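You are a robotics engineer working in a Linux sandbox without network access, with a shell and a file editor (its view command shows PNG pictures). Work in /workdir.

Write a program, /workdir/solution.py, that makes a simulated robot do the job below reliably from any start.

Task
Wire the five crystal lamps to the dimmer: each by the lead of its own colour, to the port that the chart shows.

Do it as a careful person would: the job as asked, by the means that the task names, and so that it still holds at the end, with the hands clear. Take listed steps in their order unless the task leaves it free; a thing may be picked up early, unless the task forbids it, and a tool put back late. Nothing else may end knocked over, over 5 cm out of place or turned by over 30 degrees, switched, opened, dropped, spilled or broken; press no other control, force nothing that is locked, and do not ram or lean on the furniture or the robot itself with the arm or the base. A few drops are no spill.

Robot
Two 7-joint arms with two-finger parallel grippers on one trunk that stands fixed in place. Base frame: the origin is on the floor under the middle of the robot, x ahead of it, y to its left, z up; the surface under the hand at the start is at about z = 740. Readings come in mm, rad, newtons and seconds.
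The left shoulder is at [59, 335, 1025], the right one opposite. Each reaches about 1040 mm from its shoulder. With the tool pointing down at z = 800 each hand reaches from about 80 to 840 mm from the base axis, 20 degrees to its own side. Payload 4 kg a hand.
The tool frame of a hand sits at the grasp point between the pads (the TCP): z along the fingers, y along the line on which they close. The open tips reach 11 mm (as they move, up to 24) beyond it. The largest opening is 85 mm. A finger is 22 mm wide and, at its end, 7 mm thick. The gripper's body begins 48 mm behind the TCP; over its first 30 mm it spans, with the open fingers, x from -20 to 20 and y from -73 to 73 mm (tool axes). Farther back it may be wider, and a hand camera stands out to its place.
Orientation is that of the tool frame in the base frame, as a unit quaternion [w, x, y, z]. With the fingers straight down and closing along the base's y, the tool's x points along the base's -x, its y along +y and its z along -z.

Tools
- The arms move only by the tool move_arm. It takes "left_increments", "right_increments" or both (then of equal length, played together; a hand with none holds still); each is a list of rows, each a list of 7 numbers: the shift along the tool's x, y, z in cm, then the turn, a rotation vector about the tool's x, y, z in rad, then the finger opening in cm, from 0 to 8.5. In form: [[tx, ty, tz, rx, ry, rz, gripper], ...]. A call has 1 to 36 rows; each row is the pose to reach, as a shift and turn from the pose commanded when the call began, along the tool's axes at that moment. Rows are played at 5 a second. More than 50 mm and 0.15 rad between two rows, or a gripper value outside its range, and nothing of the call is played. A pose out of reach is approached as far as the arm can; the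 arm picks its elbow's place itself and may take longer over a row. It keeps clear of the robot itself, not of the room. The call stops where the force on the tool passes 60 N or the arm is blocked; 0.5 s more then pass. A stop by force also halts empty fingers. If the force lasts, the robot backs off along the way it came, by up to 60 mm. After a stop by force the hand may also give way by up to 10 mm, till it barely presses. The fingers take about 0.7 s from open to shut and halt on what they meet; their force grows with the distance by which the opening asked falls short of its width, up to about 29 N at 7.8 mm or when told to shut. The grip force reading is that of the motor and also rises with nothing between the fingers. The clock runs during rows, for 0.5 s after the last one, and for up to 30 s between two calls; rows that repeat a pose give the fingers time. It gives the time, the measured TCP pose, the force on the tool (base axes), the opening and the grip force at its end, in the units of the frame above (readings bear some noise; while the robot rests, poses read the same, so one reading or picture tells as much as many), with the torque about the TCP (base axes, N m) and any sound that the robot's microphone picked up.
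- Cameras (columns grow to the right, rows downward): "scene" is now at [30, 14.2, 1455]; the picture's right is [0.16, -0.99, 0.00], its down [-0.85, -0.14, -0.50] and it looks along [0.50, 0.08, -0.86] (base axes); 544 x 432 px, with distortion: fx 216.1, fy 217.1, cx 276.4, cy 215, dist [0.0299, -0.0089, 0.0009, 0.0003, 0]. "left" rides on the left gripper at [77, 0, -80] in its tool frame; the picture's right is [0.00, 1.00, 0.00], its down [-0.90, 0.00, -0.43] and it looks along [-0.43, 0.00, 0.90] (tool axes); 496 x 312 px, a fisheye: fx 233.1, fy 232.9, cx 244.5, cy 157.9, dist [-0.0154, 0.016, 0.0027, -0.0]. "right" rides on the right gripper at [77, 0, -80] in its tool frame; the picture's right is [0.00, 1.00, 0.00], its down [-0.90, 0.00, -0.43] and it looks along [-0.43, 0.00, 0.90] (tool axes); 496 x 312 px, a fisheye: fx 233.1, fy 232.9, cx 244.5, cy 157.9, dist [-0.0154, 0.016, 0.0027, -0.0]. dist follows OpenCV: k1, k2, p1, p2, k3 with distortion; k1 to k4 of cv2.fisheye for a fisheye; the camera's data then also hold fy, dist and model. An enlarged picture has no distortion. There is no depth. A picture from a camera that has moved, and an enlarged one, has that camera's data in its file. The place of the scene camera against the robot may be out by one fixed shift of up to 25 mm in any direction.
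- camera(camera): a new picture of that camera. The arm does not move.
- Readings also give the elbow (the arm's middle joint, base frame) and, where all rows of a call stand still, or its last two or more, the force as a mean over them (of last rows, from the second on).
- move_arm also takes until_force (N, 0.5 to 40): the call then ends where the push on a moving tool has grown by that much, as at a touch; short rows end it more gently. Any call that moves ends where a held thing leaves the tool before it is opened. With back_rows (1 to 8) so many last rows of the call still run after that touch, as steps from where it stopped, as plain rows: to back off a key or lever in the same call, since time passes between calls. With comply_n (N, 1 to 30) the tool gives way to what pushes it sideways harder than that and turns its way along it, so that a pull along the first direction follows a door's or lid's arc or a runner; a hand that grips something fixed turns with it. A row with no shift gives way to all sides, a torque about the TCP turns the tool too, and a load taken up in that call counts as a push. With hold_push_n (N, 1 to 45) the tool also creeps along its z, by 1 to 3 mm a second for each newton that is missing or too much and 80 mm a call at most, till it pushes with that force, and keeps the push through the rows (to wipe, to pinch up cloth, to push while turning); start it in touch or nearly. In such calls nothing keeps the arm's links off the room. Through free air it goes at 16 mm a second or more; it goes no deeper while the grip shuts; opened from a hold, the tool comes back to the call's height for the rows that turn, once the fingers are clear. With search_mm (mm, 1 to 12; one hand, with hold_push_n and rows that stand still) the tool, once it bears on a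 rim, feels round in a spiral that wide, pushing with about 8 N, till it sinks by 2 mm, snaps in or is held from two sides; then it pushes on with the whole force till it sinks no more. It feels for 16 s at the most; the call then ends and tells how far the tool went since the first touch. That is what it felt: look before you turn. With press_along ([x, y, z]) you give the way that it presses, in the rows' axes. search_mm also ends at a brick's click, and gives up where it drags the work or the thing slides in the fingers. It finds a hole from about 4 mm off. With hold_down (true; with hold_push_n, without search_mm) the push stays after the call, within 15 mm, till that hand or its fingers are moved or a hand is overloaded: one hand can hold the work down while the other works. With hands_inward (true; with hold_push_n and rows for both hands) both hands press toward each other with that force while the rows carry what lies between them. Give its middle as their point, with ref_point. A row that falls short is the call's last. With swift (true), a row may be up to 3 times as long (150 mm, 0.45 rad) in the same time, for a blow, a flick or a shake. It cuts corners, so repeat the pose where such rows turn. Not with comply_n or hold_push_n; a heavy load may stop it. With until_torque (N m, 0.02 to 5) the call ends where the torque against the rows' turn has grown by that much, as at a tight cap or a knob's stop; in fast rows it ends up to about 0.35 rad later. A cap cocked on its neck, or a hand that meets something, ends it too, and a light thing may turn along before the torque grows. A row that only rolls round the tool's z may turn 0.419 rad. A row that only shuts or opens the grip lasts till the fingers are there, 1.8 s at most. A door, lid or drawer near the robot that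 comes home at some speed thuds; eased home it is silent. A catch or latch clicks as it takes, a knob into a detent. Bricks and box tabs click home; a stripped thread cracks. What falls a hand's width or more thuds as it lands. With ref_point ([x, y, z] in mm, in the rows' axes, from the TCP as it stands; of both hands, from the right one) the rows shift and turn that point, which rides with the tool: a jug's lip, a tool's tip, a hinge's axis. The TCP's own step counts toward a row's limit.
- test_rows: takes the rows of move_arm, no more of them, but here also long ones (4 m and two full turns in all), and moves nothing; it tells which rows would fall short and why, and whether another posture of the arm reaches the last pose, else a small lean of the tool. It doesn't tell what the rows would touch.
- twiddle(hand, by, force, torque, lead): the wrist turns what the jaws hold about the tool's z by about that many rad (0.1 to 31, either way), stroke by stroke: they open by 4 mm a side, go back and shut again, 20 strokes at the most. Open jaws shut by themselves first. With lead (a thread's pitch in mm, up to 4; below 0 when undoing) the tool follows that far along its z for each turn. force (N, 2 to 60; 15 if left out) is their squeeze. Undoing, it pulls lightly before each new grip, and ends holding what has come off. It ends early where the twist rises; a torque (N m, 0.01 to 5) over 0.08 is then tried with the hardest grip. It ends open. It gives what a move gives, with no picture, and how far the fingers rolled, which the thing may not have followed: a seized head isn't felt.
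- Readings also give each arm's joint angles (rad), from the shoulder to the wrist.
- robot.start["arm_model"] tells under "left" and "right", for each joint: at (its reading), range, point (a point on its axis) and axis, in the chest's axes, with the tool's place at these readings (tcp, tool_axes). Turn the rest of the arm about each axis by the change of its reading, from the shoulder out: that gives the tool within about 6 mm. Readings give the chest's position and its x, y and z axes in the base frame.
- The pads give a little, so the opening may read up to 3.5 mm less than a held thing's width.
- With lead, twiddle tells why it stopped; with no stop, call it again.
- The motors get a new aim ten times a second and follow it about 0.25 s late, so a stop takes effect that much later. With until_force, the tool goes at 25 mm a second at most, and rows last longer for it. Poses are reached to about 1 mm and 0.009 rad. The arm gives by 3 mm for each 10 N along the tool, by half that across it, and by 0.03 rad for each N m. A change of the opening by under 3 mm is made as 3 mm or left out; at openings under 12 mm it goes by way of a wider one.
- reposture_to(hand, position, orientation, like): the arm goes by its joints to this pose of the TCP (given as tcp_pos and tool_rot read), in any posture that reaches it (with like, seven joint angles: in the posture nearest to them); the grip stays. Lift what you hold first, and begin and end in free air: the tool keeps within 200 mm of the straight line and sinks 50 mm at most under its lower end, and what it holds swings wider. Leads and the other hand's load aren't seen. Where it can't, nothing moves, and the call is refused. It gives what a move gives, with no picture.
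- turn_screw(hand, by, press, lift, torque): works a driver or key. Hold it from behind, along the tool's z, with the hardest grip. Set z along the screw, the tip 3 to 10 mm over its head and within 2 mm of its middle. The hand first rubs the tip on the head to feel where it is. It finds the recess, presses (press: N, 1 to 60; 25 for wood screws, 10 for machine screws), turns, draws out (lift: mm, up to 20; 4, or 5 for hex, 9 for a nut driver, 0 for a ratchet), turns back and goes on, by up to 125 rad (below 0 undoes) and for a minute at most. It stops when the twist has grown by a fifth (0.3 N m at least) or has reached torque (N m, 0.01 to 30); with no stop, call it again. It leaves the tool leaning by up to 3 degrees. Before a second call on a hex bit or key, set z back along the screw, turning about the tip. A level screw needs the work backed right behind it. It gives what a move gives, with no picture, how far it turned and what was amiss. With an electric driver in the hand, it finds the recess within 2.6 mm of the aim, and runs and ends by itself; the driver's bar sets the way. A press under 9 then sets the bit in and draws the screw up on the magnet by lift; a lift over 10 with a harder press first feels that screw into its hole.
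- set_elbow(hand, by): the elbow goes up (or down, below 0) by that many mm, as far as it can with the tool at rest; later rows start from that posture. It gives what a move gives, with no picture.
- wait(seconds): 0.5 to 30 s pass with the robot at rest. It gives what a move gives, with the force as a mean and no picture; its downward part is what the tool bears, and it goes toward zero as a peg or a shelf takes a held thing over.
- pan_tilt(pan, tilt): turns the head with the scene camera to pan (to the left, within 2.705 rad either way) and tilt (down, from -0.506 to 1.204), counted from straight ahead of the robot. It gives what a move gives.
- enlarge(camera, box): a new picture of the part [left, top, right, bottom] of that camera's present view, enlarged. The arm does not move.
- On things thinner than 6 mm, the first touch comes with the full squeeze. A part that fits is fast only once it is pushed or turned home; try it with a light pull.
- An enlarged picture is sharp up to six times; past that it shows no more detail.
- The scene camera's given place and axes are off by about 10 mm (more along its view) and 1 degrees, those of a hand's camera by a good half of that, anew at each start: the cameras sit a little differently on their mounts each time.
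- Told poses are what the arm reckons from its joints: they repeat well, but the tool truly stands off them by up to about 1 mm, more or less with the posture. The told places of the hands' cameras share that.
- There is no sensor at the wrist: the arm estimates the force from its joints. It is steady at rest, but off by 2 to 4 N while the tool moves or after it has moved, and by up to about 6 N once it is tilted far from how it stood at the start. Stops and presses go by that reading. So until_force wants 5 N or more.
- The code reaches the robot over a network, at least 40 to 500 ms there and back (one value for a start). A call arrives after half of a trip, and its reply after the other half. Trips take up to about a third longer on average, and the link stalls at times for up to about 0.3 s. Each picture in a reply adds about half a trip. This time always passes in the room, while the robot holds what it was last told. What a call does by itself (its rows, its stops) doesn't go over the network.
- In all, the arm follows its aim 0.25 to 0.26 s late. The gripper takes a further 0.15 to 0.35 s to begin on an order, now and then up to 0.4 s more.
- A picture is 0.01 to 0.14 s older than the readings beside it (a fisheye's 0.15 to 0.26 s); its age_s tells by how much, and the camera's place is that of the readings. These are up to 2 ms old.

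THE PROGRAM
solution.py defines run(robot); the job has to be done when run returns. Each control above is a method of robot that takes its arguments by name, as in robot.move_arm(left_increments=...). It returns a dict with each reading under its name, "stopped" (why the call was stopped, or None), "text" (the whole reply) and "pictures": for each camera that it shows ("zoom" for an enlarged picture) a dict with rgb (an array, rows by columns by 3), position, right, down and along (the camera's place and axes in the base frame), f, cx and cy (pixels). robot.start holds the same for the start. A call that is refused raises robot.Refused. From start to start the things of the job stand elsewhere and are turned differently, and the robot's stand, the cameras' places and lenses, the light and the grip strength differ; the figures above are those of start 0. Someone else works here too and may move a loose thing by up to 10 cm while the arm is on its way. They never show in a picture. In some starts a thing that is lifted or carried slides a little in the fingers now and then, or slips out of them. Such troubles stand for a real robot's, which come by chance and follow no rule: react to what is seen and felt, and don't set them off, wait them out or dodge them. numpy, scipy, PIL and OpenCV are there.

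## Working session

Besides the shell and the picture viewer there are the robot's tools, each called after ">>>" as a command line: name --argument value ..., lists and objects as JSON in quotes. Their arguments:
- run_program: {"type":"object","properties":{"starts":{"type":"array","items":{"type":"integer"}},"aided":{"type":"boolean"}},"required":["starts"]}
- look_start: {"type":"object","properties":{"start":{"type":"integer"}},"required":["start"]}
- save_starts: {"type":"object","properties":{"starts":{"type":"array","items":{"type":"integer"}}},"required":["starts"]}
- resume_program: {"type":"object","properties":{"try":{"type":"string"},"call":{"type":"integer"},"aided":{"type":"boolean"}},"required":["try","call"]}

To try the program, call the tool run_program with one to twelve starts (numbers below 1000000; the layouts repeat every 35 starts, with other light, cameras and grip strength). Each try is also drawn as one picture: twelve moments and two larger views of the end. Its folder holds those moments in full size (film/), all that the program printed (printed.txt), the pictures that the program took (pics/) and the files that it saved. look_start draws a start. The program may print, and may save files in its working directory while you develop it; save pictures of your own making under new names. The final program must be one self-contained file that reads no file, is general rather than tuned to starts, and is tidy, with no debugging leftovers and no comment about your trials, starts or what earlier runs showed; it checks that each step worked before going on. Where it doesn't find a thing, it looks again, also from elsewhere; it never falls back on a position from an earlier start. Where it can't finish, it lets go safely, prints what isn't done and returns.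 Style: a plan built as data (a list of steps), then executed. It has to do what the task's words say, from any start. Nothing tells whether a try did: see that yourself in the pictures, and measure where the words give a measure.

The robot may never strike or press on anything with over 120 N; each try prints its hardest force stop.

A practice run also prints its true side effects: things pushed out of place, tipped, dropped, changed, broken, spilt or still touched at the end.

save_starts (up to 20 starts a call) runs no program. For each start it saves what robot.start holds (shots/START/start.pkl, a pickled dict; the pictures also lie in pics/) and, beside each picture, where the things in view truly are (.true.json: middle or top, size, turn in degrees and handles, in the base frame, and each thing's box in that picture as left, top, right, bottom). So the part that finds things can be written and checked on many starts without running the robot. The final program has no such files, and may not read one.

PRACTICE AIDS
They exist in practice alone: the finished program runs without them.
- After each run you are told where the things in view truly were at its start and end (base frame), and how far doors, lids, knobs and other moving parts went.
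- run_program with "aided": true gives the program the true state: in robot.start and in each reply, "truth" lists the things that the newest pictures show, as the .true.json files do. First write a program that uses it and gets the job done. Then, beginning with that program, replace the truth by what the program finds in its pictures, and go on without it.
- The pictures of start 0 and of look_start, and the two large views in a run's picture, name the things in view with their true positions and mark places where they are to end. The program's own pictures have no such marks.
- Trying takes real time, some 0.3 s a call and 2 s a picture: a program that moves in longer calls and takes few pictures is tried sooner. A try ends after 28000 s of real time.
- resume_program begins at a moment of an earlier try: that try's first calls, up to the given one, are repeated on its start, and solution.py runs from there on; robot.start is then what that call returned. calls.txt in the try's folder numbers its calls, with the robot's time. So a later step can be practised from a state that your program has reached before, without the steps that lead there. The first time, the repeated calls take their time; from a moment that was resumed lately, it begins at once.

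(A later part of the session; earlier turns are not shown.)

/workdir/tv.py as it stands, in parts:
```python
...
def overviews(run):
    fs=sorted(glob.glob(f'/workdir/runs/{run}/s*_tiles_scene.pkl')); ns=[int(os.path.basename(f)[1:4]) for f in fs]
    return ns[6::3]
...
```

```bash
cd /workdir; sed -n 1,270p src/f_job.py
```

```text
# ---------------------------------------------------------------------------------- the job

@dataclass(frozen=True)
class Grip:
    """How a hand takes a plug: its tilt, its heading against the plug's, and where its fingertips go."""
    hand: str
    tilt: float
    turn: float = 0.0
    behind: float = -1.0
    aside: float = 0.0
    rise: float = -0.7

    @property
    def firm(self):
        """Whether the plug's front lies deep between the pads, as pushing it home asks."""
        return abs(self.turn) < 1 and self.behind < 0 and self.rise < 2

    @property
    def opening(self):
        return 23.0 + 25 * abs(np.sin(self.turn))

    def pose(self, plug):
        axes = tool_axes(plug.yaw + self.turn, self.tilt)
        height = FINGERTIP * np.cos(self.tilt) + FINGER_WIDTH / 2 * np.sin(self.tilt) + self.rise - PLUG_RADIUS
        return plug.centre + [-self.behind, self.aside, 0] @ plug.frame - height / np.cos(self.tilt) * axes[:, 2], axes


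@dataclass
class End:
    """One end of a connection: the lead's colour, and the dimmer's port or, with None, the lamp."""
    colour: str
    port: int = None
    done: bool = False
    mishaps: int = 0

    def __str__(self):
        return f"the {self.colour} lead in " + (f"port {self.port}" if self.port else "its lamp")


@dataclass
class Table:
    """The table as the head camera sees it: where each colour lies, and where its top is."""
    view: Map
    like: dict
    top: np.ndarray


class Push:
    """Moves of a hand with a plug in the axes of a socket: ahead, left and up from where the plug is home."""

    def __init__(self, rig, hand, home, frame):
        self.rig, self.hand, self.home, self.frame = rig, hand, home, frame
        self.snapped = False

    @property
    def depth(self):
        return float((self.rig.pose(self.hand)[0] - self.home[0]) @ self.frame[0])

    def through(self, *points):
        reply = self.rig.move(self.hand, *[shifted(self.home, np.array(point) @ self.frame) for point in points], step=12)
        self.snapped |= "snap" in reply["text"]
        note("   to", np.array(points[-1], float), self.frame @ (self.rig.pose(self.hand)[0] - self.home[0]), self.frame @ self.rig.force(self.hand), "SNAP" * self.snapped)  #dev
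        if reply["stopped"]:
            raise Trouble(f"the push was stopped: {reply['stopped']}")

    def touch(self, up):
        """Creep ahead until the pin bears lightly. Returns the depth at which it does."""
        for aim in np.arange(-8.0, 1.0, 1.5):
            self.through((aim, 0, up))
            if aim - self.depth > 2.0:
                return self.depth
        raise Trouble("the pin met nothing")

    def enter(self, up):
        """Circle the pin under a light push. Returns the depth of the socket's mouth if the pin sinks in."""
        mouth = self.touch(up)
        spiral = np.column_stack([np.linspace(mouth + 2.5, mouth + 7, 16), np.tile(circle(4.5, 8), (2, 1)) + [0, up + 0.5]])
        self.through(*spiral, (mouth + 7, 0, up + 0.7))
        return mouth if self.snapped or self.depth > mouth + 1.0 else None

    def press(self, mouth, up):
        """Push harder step by step, and bear down where the socket gives way, until the plug snaps home."""
        aim, down = mouth + 7, 0.0
        while not self.snapped and aim - self.depth < 28 and self.depth < mouth + 15:
            if self.depth > mouth + 7 + down and down < 7:
                down += 2.5
            aim += 2.0
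            self.through((aim, 0, up - down))
        return self.snapped


class Job:
    def __init__(self, robot):
        self.rig = Rig(robot)
        self.dimmer, self.lamps, self.ends = None, {}, []

    # -- room to move

    @property
    def fixtures(self):
        return [fixture for fixture in (self.dimmer, *self.lamps.values()) if fixture]

    def fixture(self, end):
        return self.dimmer if end.port else self.lamps[end.colour]

    def seat(self, end, back=0.0):
        """The plug of this end when it is home, or so far back from there."""
        fixture = self.fixture(end)
        axis = heading(fixture.yaw)
        return Plug(fixture.socket(end.port or 3) - (SEATED + back) * axis, axis)

    def clearance(self, pose, opening):
        """The least gap between a hand at this pose and the dimmer, a lamp or a plug that is home."""
        half = opening / 2
        balls = np.array([(0, s * (half + y), z, r) for s in (1, -1) for y, z, r in ((2, 12, 11), (9, -15, 14))]
                         + [(0, s * (0.4 * half + 30), -45, 22) for s in (1, -1)]
                         + [(0, 0, -85, 42), (0, 0, -130, 46), (0, 0, -190, 52), (0, 0, -260, 58), (77, 0, -90, 28)])
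        points = pose[0] + balls[:, :3] @ pose[1].T
        gaps = [fixture.distance(points) for fixture in self.fixtures]
        gaps += [np.linalg.norm(points - self.seat(end, back).centre, axis=1) - PLUG_RADIUS
                 for end in self.ends if end.done for back in (-5, 10, 22)]
        return min([(gap - balls[:, 3]).min() for gap in gaps], default=100.0)

    def can_take(self, grip, plug, above=0.0):
        """Whether the arm reaches the pose of this grip, with its wrist in range and the hand clear of things."""
        pose = shifted(grip.pose(plug), above * UP)
        return (self.rig.overreach(grip.hand, *pose) <= 0 and self.rig.twist_room(grip.hand, *pose) > 0
                and self.clearance(pose, grip.opening) > 1)

    def go(self, hand, pose, opening=None, **options):
        """Travel to a pose, on a way that bends toward the robot where things are near."""
        start, width = self.rig.aim[hand], max(self.rig.width(hand), opening or 0)
        needed = min(15, self.clearance(start, width) - 1, self.clearance(pose, width) - 1)
        for backs in sorted(product((0, 30, 60, 100, 150, 200), repeat=2), key=sum):
            way = [shifted(p, [-back, 0, 0]) for p, back in zip((start, pose), backs) if back] + [pose]
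            if all(self.clearance(p, width) > needed for p in between(start, way, 15)):
                break
        self.rig.travel(hand, *way, opening=opening, **options)

    def carry(self, hand, pose):
        """Take a plug to a pose, slowly enough to feel it when the lead catches on something."""
        self.go(hand, pose, until_force=SNAG_FORCE, rest=1)

    def park(self, *hands):
        for hand in hands or HANDS:
            pose = np.array([380.0, 480.0 * SIDE[hand], 1030.0]), tool_axes(0.75 * SIDE[hand])
            position, axes = self.rig.aim[hand]
            if position[2] < 850:
                self.rig.move(hand, (at_height(position, 860.0), axes))
            if np.linalg.norm(position - pose[0]) > 5:
                self.go(hand, pose, opening=30.0)
                note("  parked", hand, self.rig.reading[hand + "_elbow"], self.rig.pose(hand)[0] - pose[0], self.rig.force(hand))  #dev

    # -- looking with the head

    def tiles(self, along, height=0.0):
        """Three enlarged pictures that together show a strip of the table, the middle one first."""
        self.park()
        x, y, _ = self.dimmer.centre if self.dimmer else (680.0, 0.0, 0.0)
        return [self.rig.look("scene", block(np.array([x, y + aside, TABLE]), 0, along, (-210, 210), (0, height)))
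                for aside in (0, 400, -400)]

    def row_tiles(self):
        return self.tiles((-210, 260), 120.0)

    def survey(self):
        """Find the dimmer and the lamps."""
        for pan, tilt in ((0, 0.95), (0.12, 0.85), (-0.12, 1.05), (0, 0.75)):
            self.park()
            self.rig.turn_head(pan, tilt)
            shots = self.row_tiles()
            rough = find_dimmer(shots)
            if rough is None:
                continue
            self.dimmer = refine_dimmer(shots, rough)
            self.lamps = find_lamps(shots, self.dimmer)
            note("survey", self.dimmer, self.lamps)  #dev
            if len(self.lamps) == len(COLOURS):
                return
        raise Trouble("the dimmer and the five lamps were not all found")

    def study_chart(self):
        """Read from the chart which port each lead belongs in."""
        for width, top in ((300, 400), (450, 480), (220, 360)):
            centre = at_height(self.dimmer.centre, TABLE) + [170, 0, 0]
            chart = read_chart(self.rig.look("scene", block(centre, 0, (-100, 100), (-width, width), (30, top))))
            if chart:
                self.ends = [End(colour, port) for colour in COLOURS for port in (chart[colour], None)]
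                return
        raise Trouble("the chart could not be read")

    def track(self, shots):
        """Take note of a dimmer, or of a lamp with a free socket, that has been moved."""
        rough = find_dimmer(shots)
        if rough and flat_distance(rough.centre, self.dimmer.centre) > 16:
            seen = refine_dimmer(shots, rough)
            if 14 < flat_distance(seen.centre, self.dimmer.centre) < 160:
                note("MOVED dimmer", self.dimmer, seen)  #dev
                self.dimmer = seen
        for end in self.ends:
            if not end.port and not end.done and not self.lamps[end.colour].shows_hole(shots):
                seen = find_lamps(shots, self.dimmer, [end.colour]).get(end.colour)
                note("MOVED?", end.colour, self.lamps[end.colour], seen)  #dev
                if seen and 12 < flat_distance(seen.centre, self.lamps[end.colour].centre) < 160:
                    self.lamps[end.colour] = seen

    def overview(self):
        shots = self.tiles((-360, 240))
        self.track(shots)
        view = Map.level(shots, at_height(self.dimmer.centre, PLUG_Z), (-380, 130), (-620, 620))
        tones = Tones(view.rgb)
        free = view.shown & ~view.hidden_by(self.fixtures)
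        bare = free & (tones.strength < 0.13) & (np.abs(tones.light - tones.table_light) < 0.5)
        top = morph(morph(morph(bare, cv2.MORPH_OPEN, 5), cv2.MORPH_CLOSE, 45), cv2.MORPH_OPEN, 45)
        near = morph(top, cv2.MORPH_DILATE, 31)
        return Table(view, {colour: tones.likeness(colour) * (free & near) for colour in COLOURS}, top)

    def loose_plugs(self, table, colour):
        """The plugs of this lead that lie on the table."""
        like, count = table.like[colour].copy(), 2
        for end in self.ends:
            if end.colour == colour and end.done:
                seat, count = self.seat(end), count - 1
                like[table.view.covered(block(seat.centre, seat.yaw, (-29, 19), (-12, 12), (-8, 8)))] = 0
        found = spot_plugs(table.view, like)[:count]
        note("loose", colour, found)  #dev
        return [plug for score, plug in found if score > min(1.0, found[0][0] - 0.05)]

    # -- calibration

    def calibrate(self, hand):
        """Find how the hand's camera truly sits, from its fingers and several views of the dimmer's rings."""
        rig, sightings, seam, misfit = self.rig, [], None, np.inf
        views = [(0, 0.45, 0, 300), (0, 0.3, 0, 175), (0.6, 0.3, 0, 190), (0, 0.3, 0.4, 195), (0, 0.7, 0, 185),
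                 (0, 0.3, -0.4, 195), (-0.6, 0.3, 0, 190), (0, 0.1, 0, 195)]
        for yaw, tilt, roll, distance in views:
            axes = tool_axes(self.dimmer.yaw + yaw, tilt, roll)
            eye = self.dimmer.centre - distance * axes @ [-0.37, 0, 0.93]
            position = rig.within_reach(hand, eye - axes @ rig.mount[hand][0], axes)
            while self.clearance((position, axes), 30) < 20:
                position += [-5, 0, 5]
            if rig.twist_room(hand, position, axes) < -0.1:
                continue
            self.go(hand, (position, axes), opening=0.0, rest=1)
            if seam is None:
                rig.move(hand, rest=2)
                tcp, tool = rig.pose(hand)
                shot = rig.look(hand, tcp + np.array(list(product([11], (-25, 25), (-15, 25)))) @ tool.T)
                seam = shot, (tcp, tool), finger_seam(shot, (tcp, tool))
            spare = 18 if sightings else 70
            shot = rig.look(hand, block(self.dimmer.centre, self.dimmer.yaw, (-spare, spare), (-80 - spare, 80 + spare)))
            marks = socket_marks(shot, self.dimmer)
            dimmer = self.dimmer if sightings else dimmer_from_row(shot, marks)
            if dimmer is None:
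                continue
            sightings += [(shot, port, pixel) for port, pixel in match_ports(shot, marks, dimmer, 16)]
            rig.fix[hand], dimmer, misfit = fit_hand_camera(sightings, dimmer, seam)
            for lamp in self.lamps.values():
                lamp.centre = lamp.centre + dimmer.centre - self.dimmer.centre
            self.dimmer = dimmer
        note("cal", hand, len(sightings), misfit, rig.fix[hand], self.dimmer)  #dev
        self.park(hand)
        if len(sightings) < 20 or misfit > 0.6:
            raise Trouble(f"the {hand} camera could not be calibrated")

    def align_head(self):
        """Correct the head camera's pose, so that it sees the ports where the hands measured them."""
        shots = self.row_tiles()
```

```bash
cd /workdir; sed -n 271,520p src/f_job.py; cat ld.py lg.sh sv.py tv.py
```

```text
        rough = find_dimmer(shots)
        if rough is None:
            raise Trouble("the dimmer was not found again")
        seen = refine_dimmer(shots, rough)
        pixels = shots[0].project([seen.socket(port) for port in PORTS])
        self.rig.fix["scene"] = fit_head_camera(shots[0], pixels, [self.dimmer.socket(port) for port in PORTS])
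        self.lamps.update(find_lamps([shot.correct(self.rig.fix["scene"]) for shot in shots], self.dimmer))
        note("head", self.rig.fix["scene"], self.lamps)  #dev

    # -- picking up

    def serves(self, grip, end):
        """Whether a plug in this grip can be pushed into this end's socket."""
        pose = replace(grip, turn=0.0).pose(self.seat(end, -12))
        return grip.firm and self.rig.overreach(grip.hand, *pose) <= 0 and self.rig.twist_room(grip.hand, *pose) > -0.2

    def approaches(self, plug, end):
        """The ways in which a hand can get hold of this plug, each with what speaks against it."""
        ways = []
        for hand, tilt, turn, behind in product(HANDS, TILTS, (0, 0.2, -0.2, 0.4, -0.4, np.pi), (-1, 22, 48, 72)):
            grip = Grip(hand, tilt, turn, behind)
            if self.can_take(grip, plug) and self.can_take(grip, plug, HOVER):
                strain = max(0, 80 + self.rig.overreach(hand, *grip.pose(self.seat(end))))
                ways.append((400 * (not self.serves(grip, end)) + 900 * tilt + 150 * abs(turn) + 2 * behind
                             + (strain if self.serves(grip, end) else 0), grip))
        return ways

    def examine(self, colour, plug, grip):
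        """Look at a plug from just above. Returns how it truly lies, and its surroundings."""
        rig, hand = self.rig, grip.hand
        self.go(hand, shifted(grip.pose(plug), HOVER * UP), opening=grip.opening, rest=1)
        shot = rig.look(hand, block(plug.centre, plug.yaw, (-95, 50), (-55, 55)))
        view = Map.level([shot], plug.centre, (-80, 60), (-60, 60), plug.yaw, cell=0.5)
        found = spot_plugs(view, Tones(view.rgb, 2.0).likeness(colour) * (view.shown & ~view.hidden_by(self.fixtures)))
        if not found:
            raise Trouble(f"the {colour} plug is not where it was seen")
        _, seen = max(found, key=lambda option: option[0] - flat_distance(option[1].centre, plug.centre) / 100)
        seen, filled = fit_plug(shot, Tones(shot.rgb, shot.scale(plug.centre)).likeness(colour), seen)
        note("examine", colour, grip, "head", plug, "fine", seen, filled, truth(shot, colour, seen))  #dev
        if filled < 0.5:
            raise Trouble(f"the {colour} plug could not be made out")
        return seen, Surroundings(shot, colour, seen, self.fixtures)

    def choose_grip(self, plug, near, grip, mishaps):
        """The firm grip if nothing is in its way; else a light one above other cords, or one on the plug's cord."""
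        firm = replace(grip, behind=-1.0)
        options = [(near.in_the_way(firm.behind, 0, firm.opening / 2 + 8), firm)]
        options += [(4 * near.in_the_way(behind, 0, 5), replace(grip, behind=behind, rise=4.5)) for behind in (2, 12, 22)]
        for behind in (38, 48, 60, 72):
            aside = near.cord_at(behind)
            if aside is not None:
                options.append((near.in_the_way(behind, aside, grip.opening / 2 + 8), replace(grip, behind=behind, aside=aside)))
        note("  options", [(area, g.behind) for area, g in options])  #dev
        options = sorted((option for option in options if self.can_take(option[1], plug)), key=lambda option: option[0] // 14)
        if not options:
            raise Trouble("there is no room for the fingers")
        return options[mishaps // 2 % len(options) if mishaps % 2 == 0 else 0][1]

    def holds(self, grip):
        """Whether the opening is that of a plug, or of its cord, between the pads."""
        low, high = (12.3, 14.8) if grip.behind < 20 else (0.8, 14.8)
        return self.rig.opening[grip.hand] == 0 and low < self.rig.width(grip.hand) < high

    def check_hold(self, colour, grip, plug):
        """See that the plug sits between the fingers as expected, with no other cord on it. Returns the picture."""
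        shot = self.rig.look(grip.hand, block(plug.centre, plug.yaw, (-34, 45), (-22, 22)))
        share = strange_share(shot, colour, plug)
        note("  hold", self.rig.width(grip.hand), share, truth(shot, colour, plug))  #dev
        if not self.holds(grip) or share > 0.1:
            raise Trouble(f"the {colour} plug does not sit cleanly in the fingers")
        return shot

    def pick(self, colour, plug, near, grip):
        """Take this plug from the table. Returns the grip as it was made."""
        rig, hand, pose = self.rig, grip.hand, grip.pose(plug)
        rig.travel(hand, shifted(pose, 24 * UP))
        rig.move(hand, pose, step=8, rest=1)
        rig.move(hand, opening=0.0)
        miss = plug.frame @ (rig.pose(hand)[0] - pose[0])
        note("  shut", grip, rig.width(hand), rig.force(hand), miss)  #dev
        lying = Plug(plug.centre + miss[1] * plug.frame[1], heading(plug.yaw + np.arcsin(np.sin(grip.turn))))
        try:
            if miss[2] > 3 or not self.holds(grip):
                raise Trouble(f"the {colour} plug was not gripped cleanly")
            if grip.behind < 20 and abs(grip.turn) < 1:
                self.check_hold(colour, grip, lying)
        except Trouble:
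            rig.move(hand, opening=grip.opening)
            raise
        out = shifted(pose, 6 * UP - near.way_out(grip.behind) * plug.axis)
        rig.move(hand, shifted(pose, 6 * UP), out, step=10)
        rig.move(hand, shifted(out, (60 if grip.firm else 22) * UP), until_force=SNAG_FORCE)
        turn = np.pi * round(grip.turn / np.pi)
        return replace(grip, turn=turn, rise=min(grip.rise + miss[2], 1.9 if grip.firm else 9))

    # -- laying down

    def free_spot(self, table, plug, grip, end):
        """A bare place where this grip can lay the plug, and from which a hand can take it to this end."""
        taken = np.max(list(table.like.values()), 0) > 0.4
        others = np.max([like for colour, like in table.like.items() if colour != end.colour], 0) > 0.4
        taken &= others | (np.linalg.norm(table.view.points - plug.centre, axis=-1) > 110)
        room = cv2.distanceTransform((table.top & ~taken).astype(np.uint8), cv2.DIST_L2, 3)
        seat, options = self.seat(end), []
        offsets = np.array(list(product(range(-230, -39, 12), range(-480, 481, 12), [0])))
        centres = at_height(self.dimmer.centre, PLUG_Z) + offsets
        for yaw in np.unique(np.round(np.r_[-0.4, 0, 0.4, wrap(plug.yaw + np.array([-1.2, -0.6, 0, 0.6, 1.2]))], 1)):
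            gaps = table.view.at(room, centres[:, None] + np.outer((-40, -25, -10, 5, 20), heading(yaw))).min(1)
            costs = (14 * np.maximum(0, 32 - gaps) + 0.5 * np.linalg.norm(centres - plug.centre, axis=1) + 50 * abs(yaw)
                     + 0.25 * np.linalg.norm(centres - seat.centre, axis=1) + 30 * abs(wrap(yaw - plug.yaw)))
            options += [(cost, Plug(centre, heading(yaw))) for cost, centre in zip(costs, centres) if cost < 750]
        takers = [Grip(hand, tilt) for hand in HANDS for tilt in TILTS if self.serves(Grip(hand, tilt), end)]
        spots = [spot for _, spot in sorted(options, key=lambda option: option[0])]
        for handed_on in (True, False):
            for spot in spots:
                near = [replace(spot, centre=spot.centre + [14, y, 0]) for y in (-15, 15)]
                if self.can_take(grip, spot) and self.can_take(grip, spot, 60) and (not handed_on or any(
                        all(self.can_take(taker, p) and self.can_take(taker, p, HOVER) for p in near) for taker in takers)):
                    return spot
        return plug

    def lay_down(self, grip, spot):
        """Put the plug down at this spot or, where its lead holds it back, below where the hand has got to."""
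        rig, hand, pose = self.rig, grip.hand, grip.pose(spot)
        far = flat_distance(rig.aim[hand][0], pose[0]) > 110 or rig.aim[hand][0][2] > 810
        try:
            self.carry(hand, shifted(pose, (60 if far else 24) * UP))
        except Trouble as trouble:
            note("  lay_down", trouble)  #dev
            pose = at_height(rig.aim[hand][0], pose[0][2]), rig.aim[hand][1]
            while self.clearance(pose, grip.opening) < 3:
                pose = shifted(pose, [-10, 0, 0])
            rig.move(hand, (at_height(pose[0], rig.aim[hand][0][2]), pose[1]), until_force=2 * SNAG_FORCE)
        rig.move(hand, shifted(pose, 1.5 * UP), until_force=SNAG_FORCE)
        rig.move(hand, opening=24.0)

    # -- plugging in

    def sight_socket(self, end, grip):
        """Measure this end's socket from above, with the plug in the hand."""
        rig, hand, fixture = self.rig, grip.hand, self.fixture(end)
        socket = fixture.socket(end.port or 3)
        side = np.sign(rig.pose(hand)[0][1] - socket[1]) or 1.0
        for aside, up in ((28 * side, 90), (-28 * side, 90), (20 * side, 60), (45 * side, 110), (0.0, 60)):
            position, axes = shifted(grip.pose(self.seat(end, 34)), up * UP + aside * leftward(fixture.yaw))
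            pose = rig.within_reach(hand, position, axes), axes
            if self.clearance(pose, 14) < 8:
                continue
            self.carry(hand, pose)
            if not self.holds(grip):
                raise Trouble(f"the {end.colour} plug has slipped out")
            shot = rig.look(hand, block(socket, fixture.yaw, (-25, 25), (-60, 60), (-30, 40)))
            holes = [hole for hole in shot.hit(socket_marks(shot, fixture), SOCKET_Z)
                     if flat_distance(hole, socket) < (15 if end.port else 40)]
            if len(holes) == 1:
                offset = (socket - fixture.centre) @ leftward(fixture.yaw)
                face = ((max(-50, -92 - offset), min(50, 92 - offset)), 36) if end.port else ()
                yaw = face_heading([shot], holes[0], fixture.yaw + np.arange(-0.24, 0.24, 0.006), *face)
                note("  hole", str(end), aside, fixture.frame @ (holes[0] - socket), np.degrees([fixture.yaw, yaw]), truth(shot, "dimmer" if end.port else "lamp"))  #dev
                fixture.centre, fixture.yaw = holes[0] - offset * leftward(yaw), yaw
                return
        raise Trouble(f"the socket for {end} is not where it was seen")

    def line_up(self, end, grip):
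        """Bring the plug before its socket, and measure from there how far to the side the hole lies."""
        rig, hand, fixture = self.rig, grip.hand, self.fixture(end)
        before = grip.pose(self.seat(end, 23))
        rig.travel(hand, shifted(grip.pose(self.seat(end, 30)), 34 * UP), before, until_force=SNAG_FORCE, rest=1)
        plug = self.seat(end, 23)
        shot = self.check_hold(end.colour, grip, replace(plug, centre=plug.centre + rig.pose(hand)[0] - before[0]))
        misses = (shot.hit(socket_marks(shot, fixture), SOCKET_Z) - fixture.socket(end.port or 3)) @ fixture.frame.T
        note("  lined", misses, rig.force(hand))  #dev
        for miss in misses:
            if np.linalg.norm(miss) < 7:
                fixture.centre = fixture.centre + miss[1] * fixture.frame[1]
                break

    def plug_in(self, end, grip):
        rig, hand, fixture = self.rig, grip.hand, self.fixture(end)
        self.sight_socket(end, grip)
        self.line_up(end, grip)
        push = Push(rig, hand, grip.pose(self.seat(end)), fixture.frame)
        for up in (0.3, 3.0, -2.4):
            push.through((-13, 0, up))
            mouth = push.enter(up)
            if mouth is not None:
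                end.done = push.press(mouth, up)
                fixture.centre = fixture.centre + max(0.0, push.depth - mouth - 9) * fixture.frame[0]
                break
            push.through((-12, 0, up))
        note("  RESULT", str(end), hand, end.done, "mouth", mouth, "depth", push.depth, "aim", float((rig.aim[hand][0] - push.home[0]) @ push.frame[0]))  #dev
        if not end.done:
            push.through((push.depth - 24, 0, 0))
            raise Trouble(f"{end} did not go home")
        rig.move(hand, shifted(rig.pose(hand), -1.0 * fixture.frame[0]), rest=1)
        note("  unloaded", rig.force(hand))  #dev
        rig.move(hand, opening=22.0)
        rig.move(hand, shifted(rig.aim[hand], 24 * UP), shifted(rig.aim[hand], 80 * UP - 25 * fixture.frame[0]), step=25)

    # -- one lead

    def advance(self, colour):
        """Bring one loose plug of this lead to a socket, or to a place from which it can be taken there."""
        save_state(self, colour)  #dev
        ends = [end for end in self.ends if end.colour == colour and not end.done]
        table = self.overview()
        options = [(cost + flat_distance(plug.centre, self.seat(end).centre) - 1.5 * self.seat(end).centre[0] + 150 * end.mishaps,
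                    plug, end, grip)
                   for plug, end in product(self.loose_plugs(table, colour), ends) for cost, grip in self.approaches(plug, end)]
        if not options:
            raise Trouble(f"no {colour} plug lies within reach")
        _, plug, end, grip = min(options, key=lambda option: option[0])
        try:
            plug, near = self.examine(colour, plug, grip)
            grip = self.choose_grip(plug, near, grip, end.mishaps)
            grip = self.pick(colour, plug, near, grip)
            if self.serves(grip, end):
                self.plug_in(end, grip)
        except Trouble:
            end.mishaps += 1
            raise
        finally:
            if self.rig.opening[grip.hand] == 0:
                spot = self.free_spot(table, plug, grip, end)
                note("  spot", spot)  #dev
                self.lay_down(grip, spot)

    def connect(self, colour):
        """Plug both ends of this lead in."""
        for _ in range(7):
            if all(end.done for end in self.ends if end.colour == colour):
                return
            if sum(end.mishaps for end in self.ends if end.colour == colour) >= 4: return  #dev
            try:
                self.advance(colour)
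            except Trouble as trouble:
                note("TROUBLE", trouble)  #dev


def run(robot):
    job = Job(_hook(robot))
    job.survey(); job.study_chart(); job.calibrate("left"); job.calibrate("right"); job.align_head()
    for colour in ("green", "purple", "orange", "white", "blue"):
        job.connect(colour)
    job.overview()
    print([str(end) for end in job.ends if not end.done], _log["t"], _log["calls"])
import pickle,glob,cv2,numpy as np,os
def src(*names):
    g={'__name__':'sol'}
    import sys,types
    m=types.ModuleType('sol'); sys.modules['sol']=m
    for f in sorted(glob.glob('/workdir/src/[a-z]_*.py')): exec(compile(open(f).read(),f,'exec'),m.__dict__)
    return m
S=src()
def load(f):
    d=pickle.load(open(f,'rb')); p,R=d['told']
    s=S.Shot(dict(rgb=cv2.imdecode(d['png'],1)[...,::-1].copy(),f=d['f'],cx=d['centre'][0],cy=d['centre'][1],position=p,right=R[:,0],down=R[:,1],along=R[:,2]),d['fix'])
    s.d=d; s.truth=d['truth']; s.file=f; return s
def shots(run,pat='*'): return [load(f) for f in sorted(glob.glob(f'/workdir/runs/{run}/s[0-9]*{pat}*.pkl'))]
def bgr(s): return np.ascontiguousarray((s.rgb if hasattr(s,'rgb') else s)[...,::-1])
from mont import mont
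#!/bin/bash
# lg.sh run from to
awk -v a=$2 -v b=$3 '{n=substr($1,2)+0; if(n>=a&&n<=b) print}' /workdir/runs/$1/log.txt | grep -v -E "parked|STATE${4:+|$4}" | sed 's/,746.8|/|/g; s/,770.0|/|/g; s/0\.000/0/g; s/the //g' | cut -c1-${W:-165}
import sys
from ld import *
# sv.py run cols scale n1 n2 ...
run=sys.argv[1]; ims=[]
for n in sys.argv[4:]:
    r=run
    if ':' in n: r,n=n.split(':')
    f=glob.glob(f'/workdir/runs/{r}/s{int(n):03d}_*.pkl')[0]
    im=bgr(load(f)).copy(); cv2.putText(im,r[-7:]+' '+os.path.basename(f)[:-4],(2,12),0,0.45,(0,255,255),1); ims.append(im)
mont(ims,'/workdir/v/a.png',int(sys.argv[2]),float(sys.argv[3]))
import sys
from ld import *
# tv.py cols scale run:firstshot ...   top-view maps of overviews
def top(run,n):
    ss=[load(glob.glob(f'/workdir/runs/{run}/s{k:03d}_*.pkl')[0]) for k in (n,n+1,n+2)]
    c=ss[0].d['points'].mean(0)+[60,0,0]; c[2]=746
    m=S.Map.level(ss,c,(-350,40),(-540,540))
    im=np.clip(m.rgb,0,255).astype(np.uint8)[::-1,::-1,::-1].copy(); cv2.putText(im,f'{run[-7:]} s{n}',(4,380),0,0.8,(0,255,255),2); return im
def overviews(run):
    fs=sorted(glob.glob(f'/workdir/runs/{run}/s*_tiles_scene.pkl')); ns=[int(os.path.basename(f)[1:4]) for f in fs]
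    return ns[6::3]
if __name__=='__main__':
    ims=[]
    for a in sys.argv[3:]:
        run,ns=a.split(':'); ov=overviews(run)
        for n in ns.split(','):
            ims.append(top(run,ov[int(n[1:])] if n[0]=='o' else int(n)))
    mont(ims,'v/a.png',int(sys.argv[1]),float(sys.argv[2]))
```

```bash
cd /workdir; ls runs; for k in 0 1 2 3 4 5 6 7; do d=$(ls -d runs/028* | sed -n "$((k+1))p"); echo $d; done; cat t6.py; cat st.py; nproc; free -g
```

```text
002_start1
003_start0
004_start0
005_start0
006_start0
007_start1
007_start11
007_start14
007_start16
007_start17
007_start2
007_start3
007_start5
007_start6
007_start7
007_start8
007_start9
008_start0
008_start1
008_start2
008_start3
009_start2
010_start2
011_start0
011_start2
011_start3
011_start37
011_start4
011_start5
011_start6
011_start7
012_start2
013_start2
014_start0
015_start2
016_start0
016_start2
016_start3
017_start2
018_start2
019_start2
020_start2
021_start2
022_start2
023_start2
024_start2
025_start2
026_start2
027_start0
027_start2
028_start0
028_start1
028_start2
028_start3
028_start4
028_start5
028_start6
028_start7
029_start0
029_start4
029_start5
030_start2
030_start4
030_start5
runs/028_start0
runs/028_start1
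runs/028_start2
runs/028_start3
runs/028_start4
runs/028_start5
runs/028_start6
runs/028_start7
from ld import *
import re
def holds(runs):
    out=[]
    for run in runs:
        log=open(f'runs/{run}/log.txt').read().split('\n'); prev=''
        col=None; grip=None
        for l in log:
            m=re.search(r'examine (\w+)',l)
            if m: col=m.group(1)
            m2=re.search(r' s(\d+) t\d+ +hold (\S+) (\S+) \[T \[(\S+) (\S+) (\S+)\] (\S+) (\d+)\]',l)
            if m2:
                out.append(dict(run=run,n=int(m2.group(1)),col=col,first='shut' in prev,prev=prev,d=np.array([float(m2.group(k)) for k in (4,5,6)]),tilt=int(m2.group(8)),share=float(m2.group(3))))
            prev=l
    return out
def get(h):
    s=load(glob.glob(f"runs/{h['run']}/s{h['n']:03d}_*.pkl")[0]); P=s.d['points']
    ax=(P[4]-P[0]); ax/=np.linalg.norm(ax); c=P.mean(0)-5.5*ax
    return s,S.Plug(c,ax)
if __name__=='__main__':
    H=holds([f'028_start{k}' for k in range(8)])
    print(len(H),sum(h['first'] for h in H))
    F=[h for h in H if h['first']]
    sel=[h for h in F if abs(h['tilt']-90)>2][:9]+[h for h in F if h['col']=='white'][:5]+F[:4]
    ims=[]
    for h in sel:
        s,p=get(h); im=bgr(s).copy()
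        m=(S.silhouette(s,p)>0.5).astype(np.uint8)
        cv2.drawContours(im,cv2.findContours(m,0,1)[0],-1,(0,255,255),1)
        cv2.putText(im,f"{h['run'][-1]}:{h['n']} p{h['tilt']} {h['d']}",(2,14),0,0.55,(0,255,255),1); ims.append(im)
    mont(ims,'v/a.png',6,0.62)
import sys,re,glob
for f in sorted(glob.glob(f'runs/{sys.argv[1]}_start*/log.txt')):
    out=[]; peak=0; hold=''; grip=''; last=None; f0=0
    for l in open(f):
        m=re.search(r'shut <(\w) t([\d.]+)',l)
        if m: grip=m.group(1)+m.group(2)[1:]; peak=0
        m=re.search(r'hold .*\[T \[(\S+) (\S+) (\S+)\] (\S+) (\d+)\]',l)
        if m: hold=f'dz{float(m.group(3)):.1f} p{m.group(5)}'
        m=re.search(r' to \[(\S+) \S+ \S+\] \[(\S+) \S+ \S+\] \[(\S+) (\S+) (\S+)\] ?(SNAP)?',l)
        if m:
            if float(m.group(1))==-13: f0=float(m.group(3))
            if not m.group(6) and f0-float(m.group(3))>peak: peak=f0-float(m.group(3)); last=(float(m.group(2)),float(m.group(4)),float(m.group(5)))
        m=re.search(r'RESULT the (\w+) lead in (port \d|its lamp) \w+ (\w+)',l)
        if m: out.append(f"{m.group(1)[:2]}{m.group(2)[-1]} {grip} {'' if m.group(3)=='True' else 'FAIL '}{peak:.0f}N@{last[0]:.0f}({last[1]:.0f},{last[2]:.0f}) {hold if not hold.endswith(('p90','p89')) else ''}")
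    print(f.split('/')[1],' | '.join(out))
2
               total        used        free      shared  buff/cache   available
Mem:               3           0           3           0           0           3
Swap:              0           0           0
```

View /workdir/start0/pics/000_scene.png

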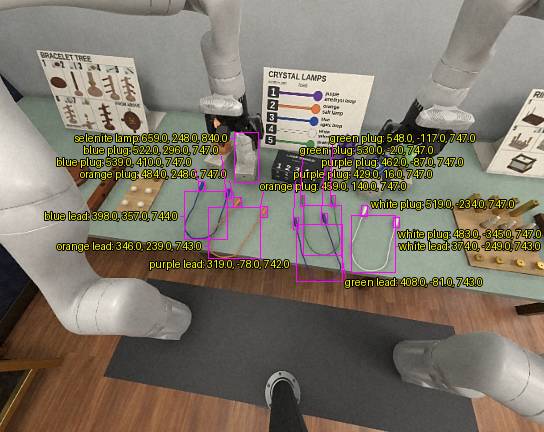

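```bash
cd /workdir; python3 -c "
from tv import *
for k in range(8): print(k,len(overviews(f'028_start{k}')))"; python3 tv.py 2 0.72 028_start0:o0 028_start1:o0 028_start2:o0 028_start3:o0 028_start4:o0 028_start5:o0 028_start6:o0 028_start7:o0; cp v/a.png v/b.png; python3 tv.py 2 0.72 028_start0:o-1 028_start1:o-1 028_start2:o-1 028_start3:o-1 028_start4:o-1 028_start5:o-1 028_start6:o-1 028_start7:o-1
```

```text
0 13
1 17
2 19
3 18
4 17
5 24
6 23
7 27
```

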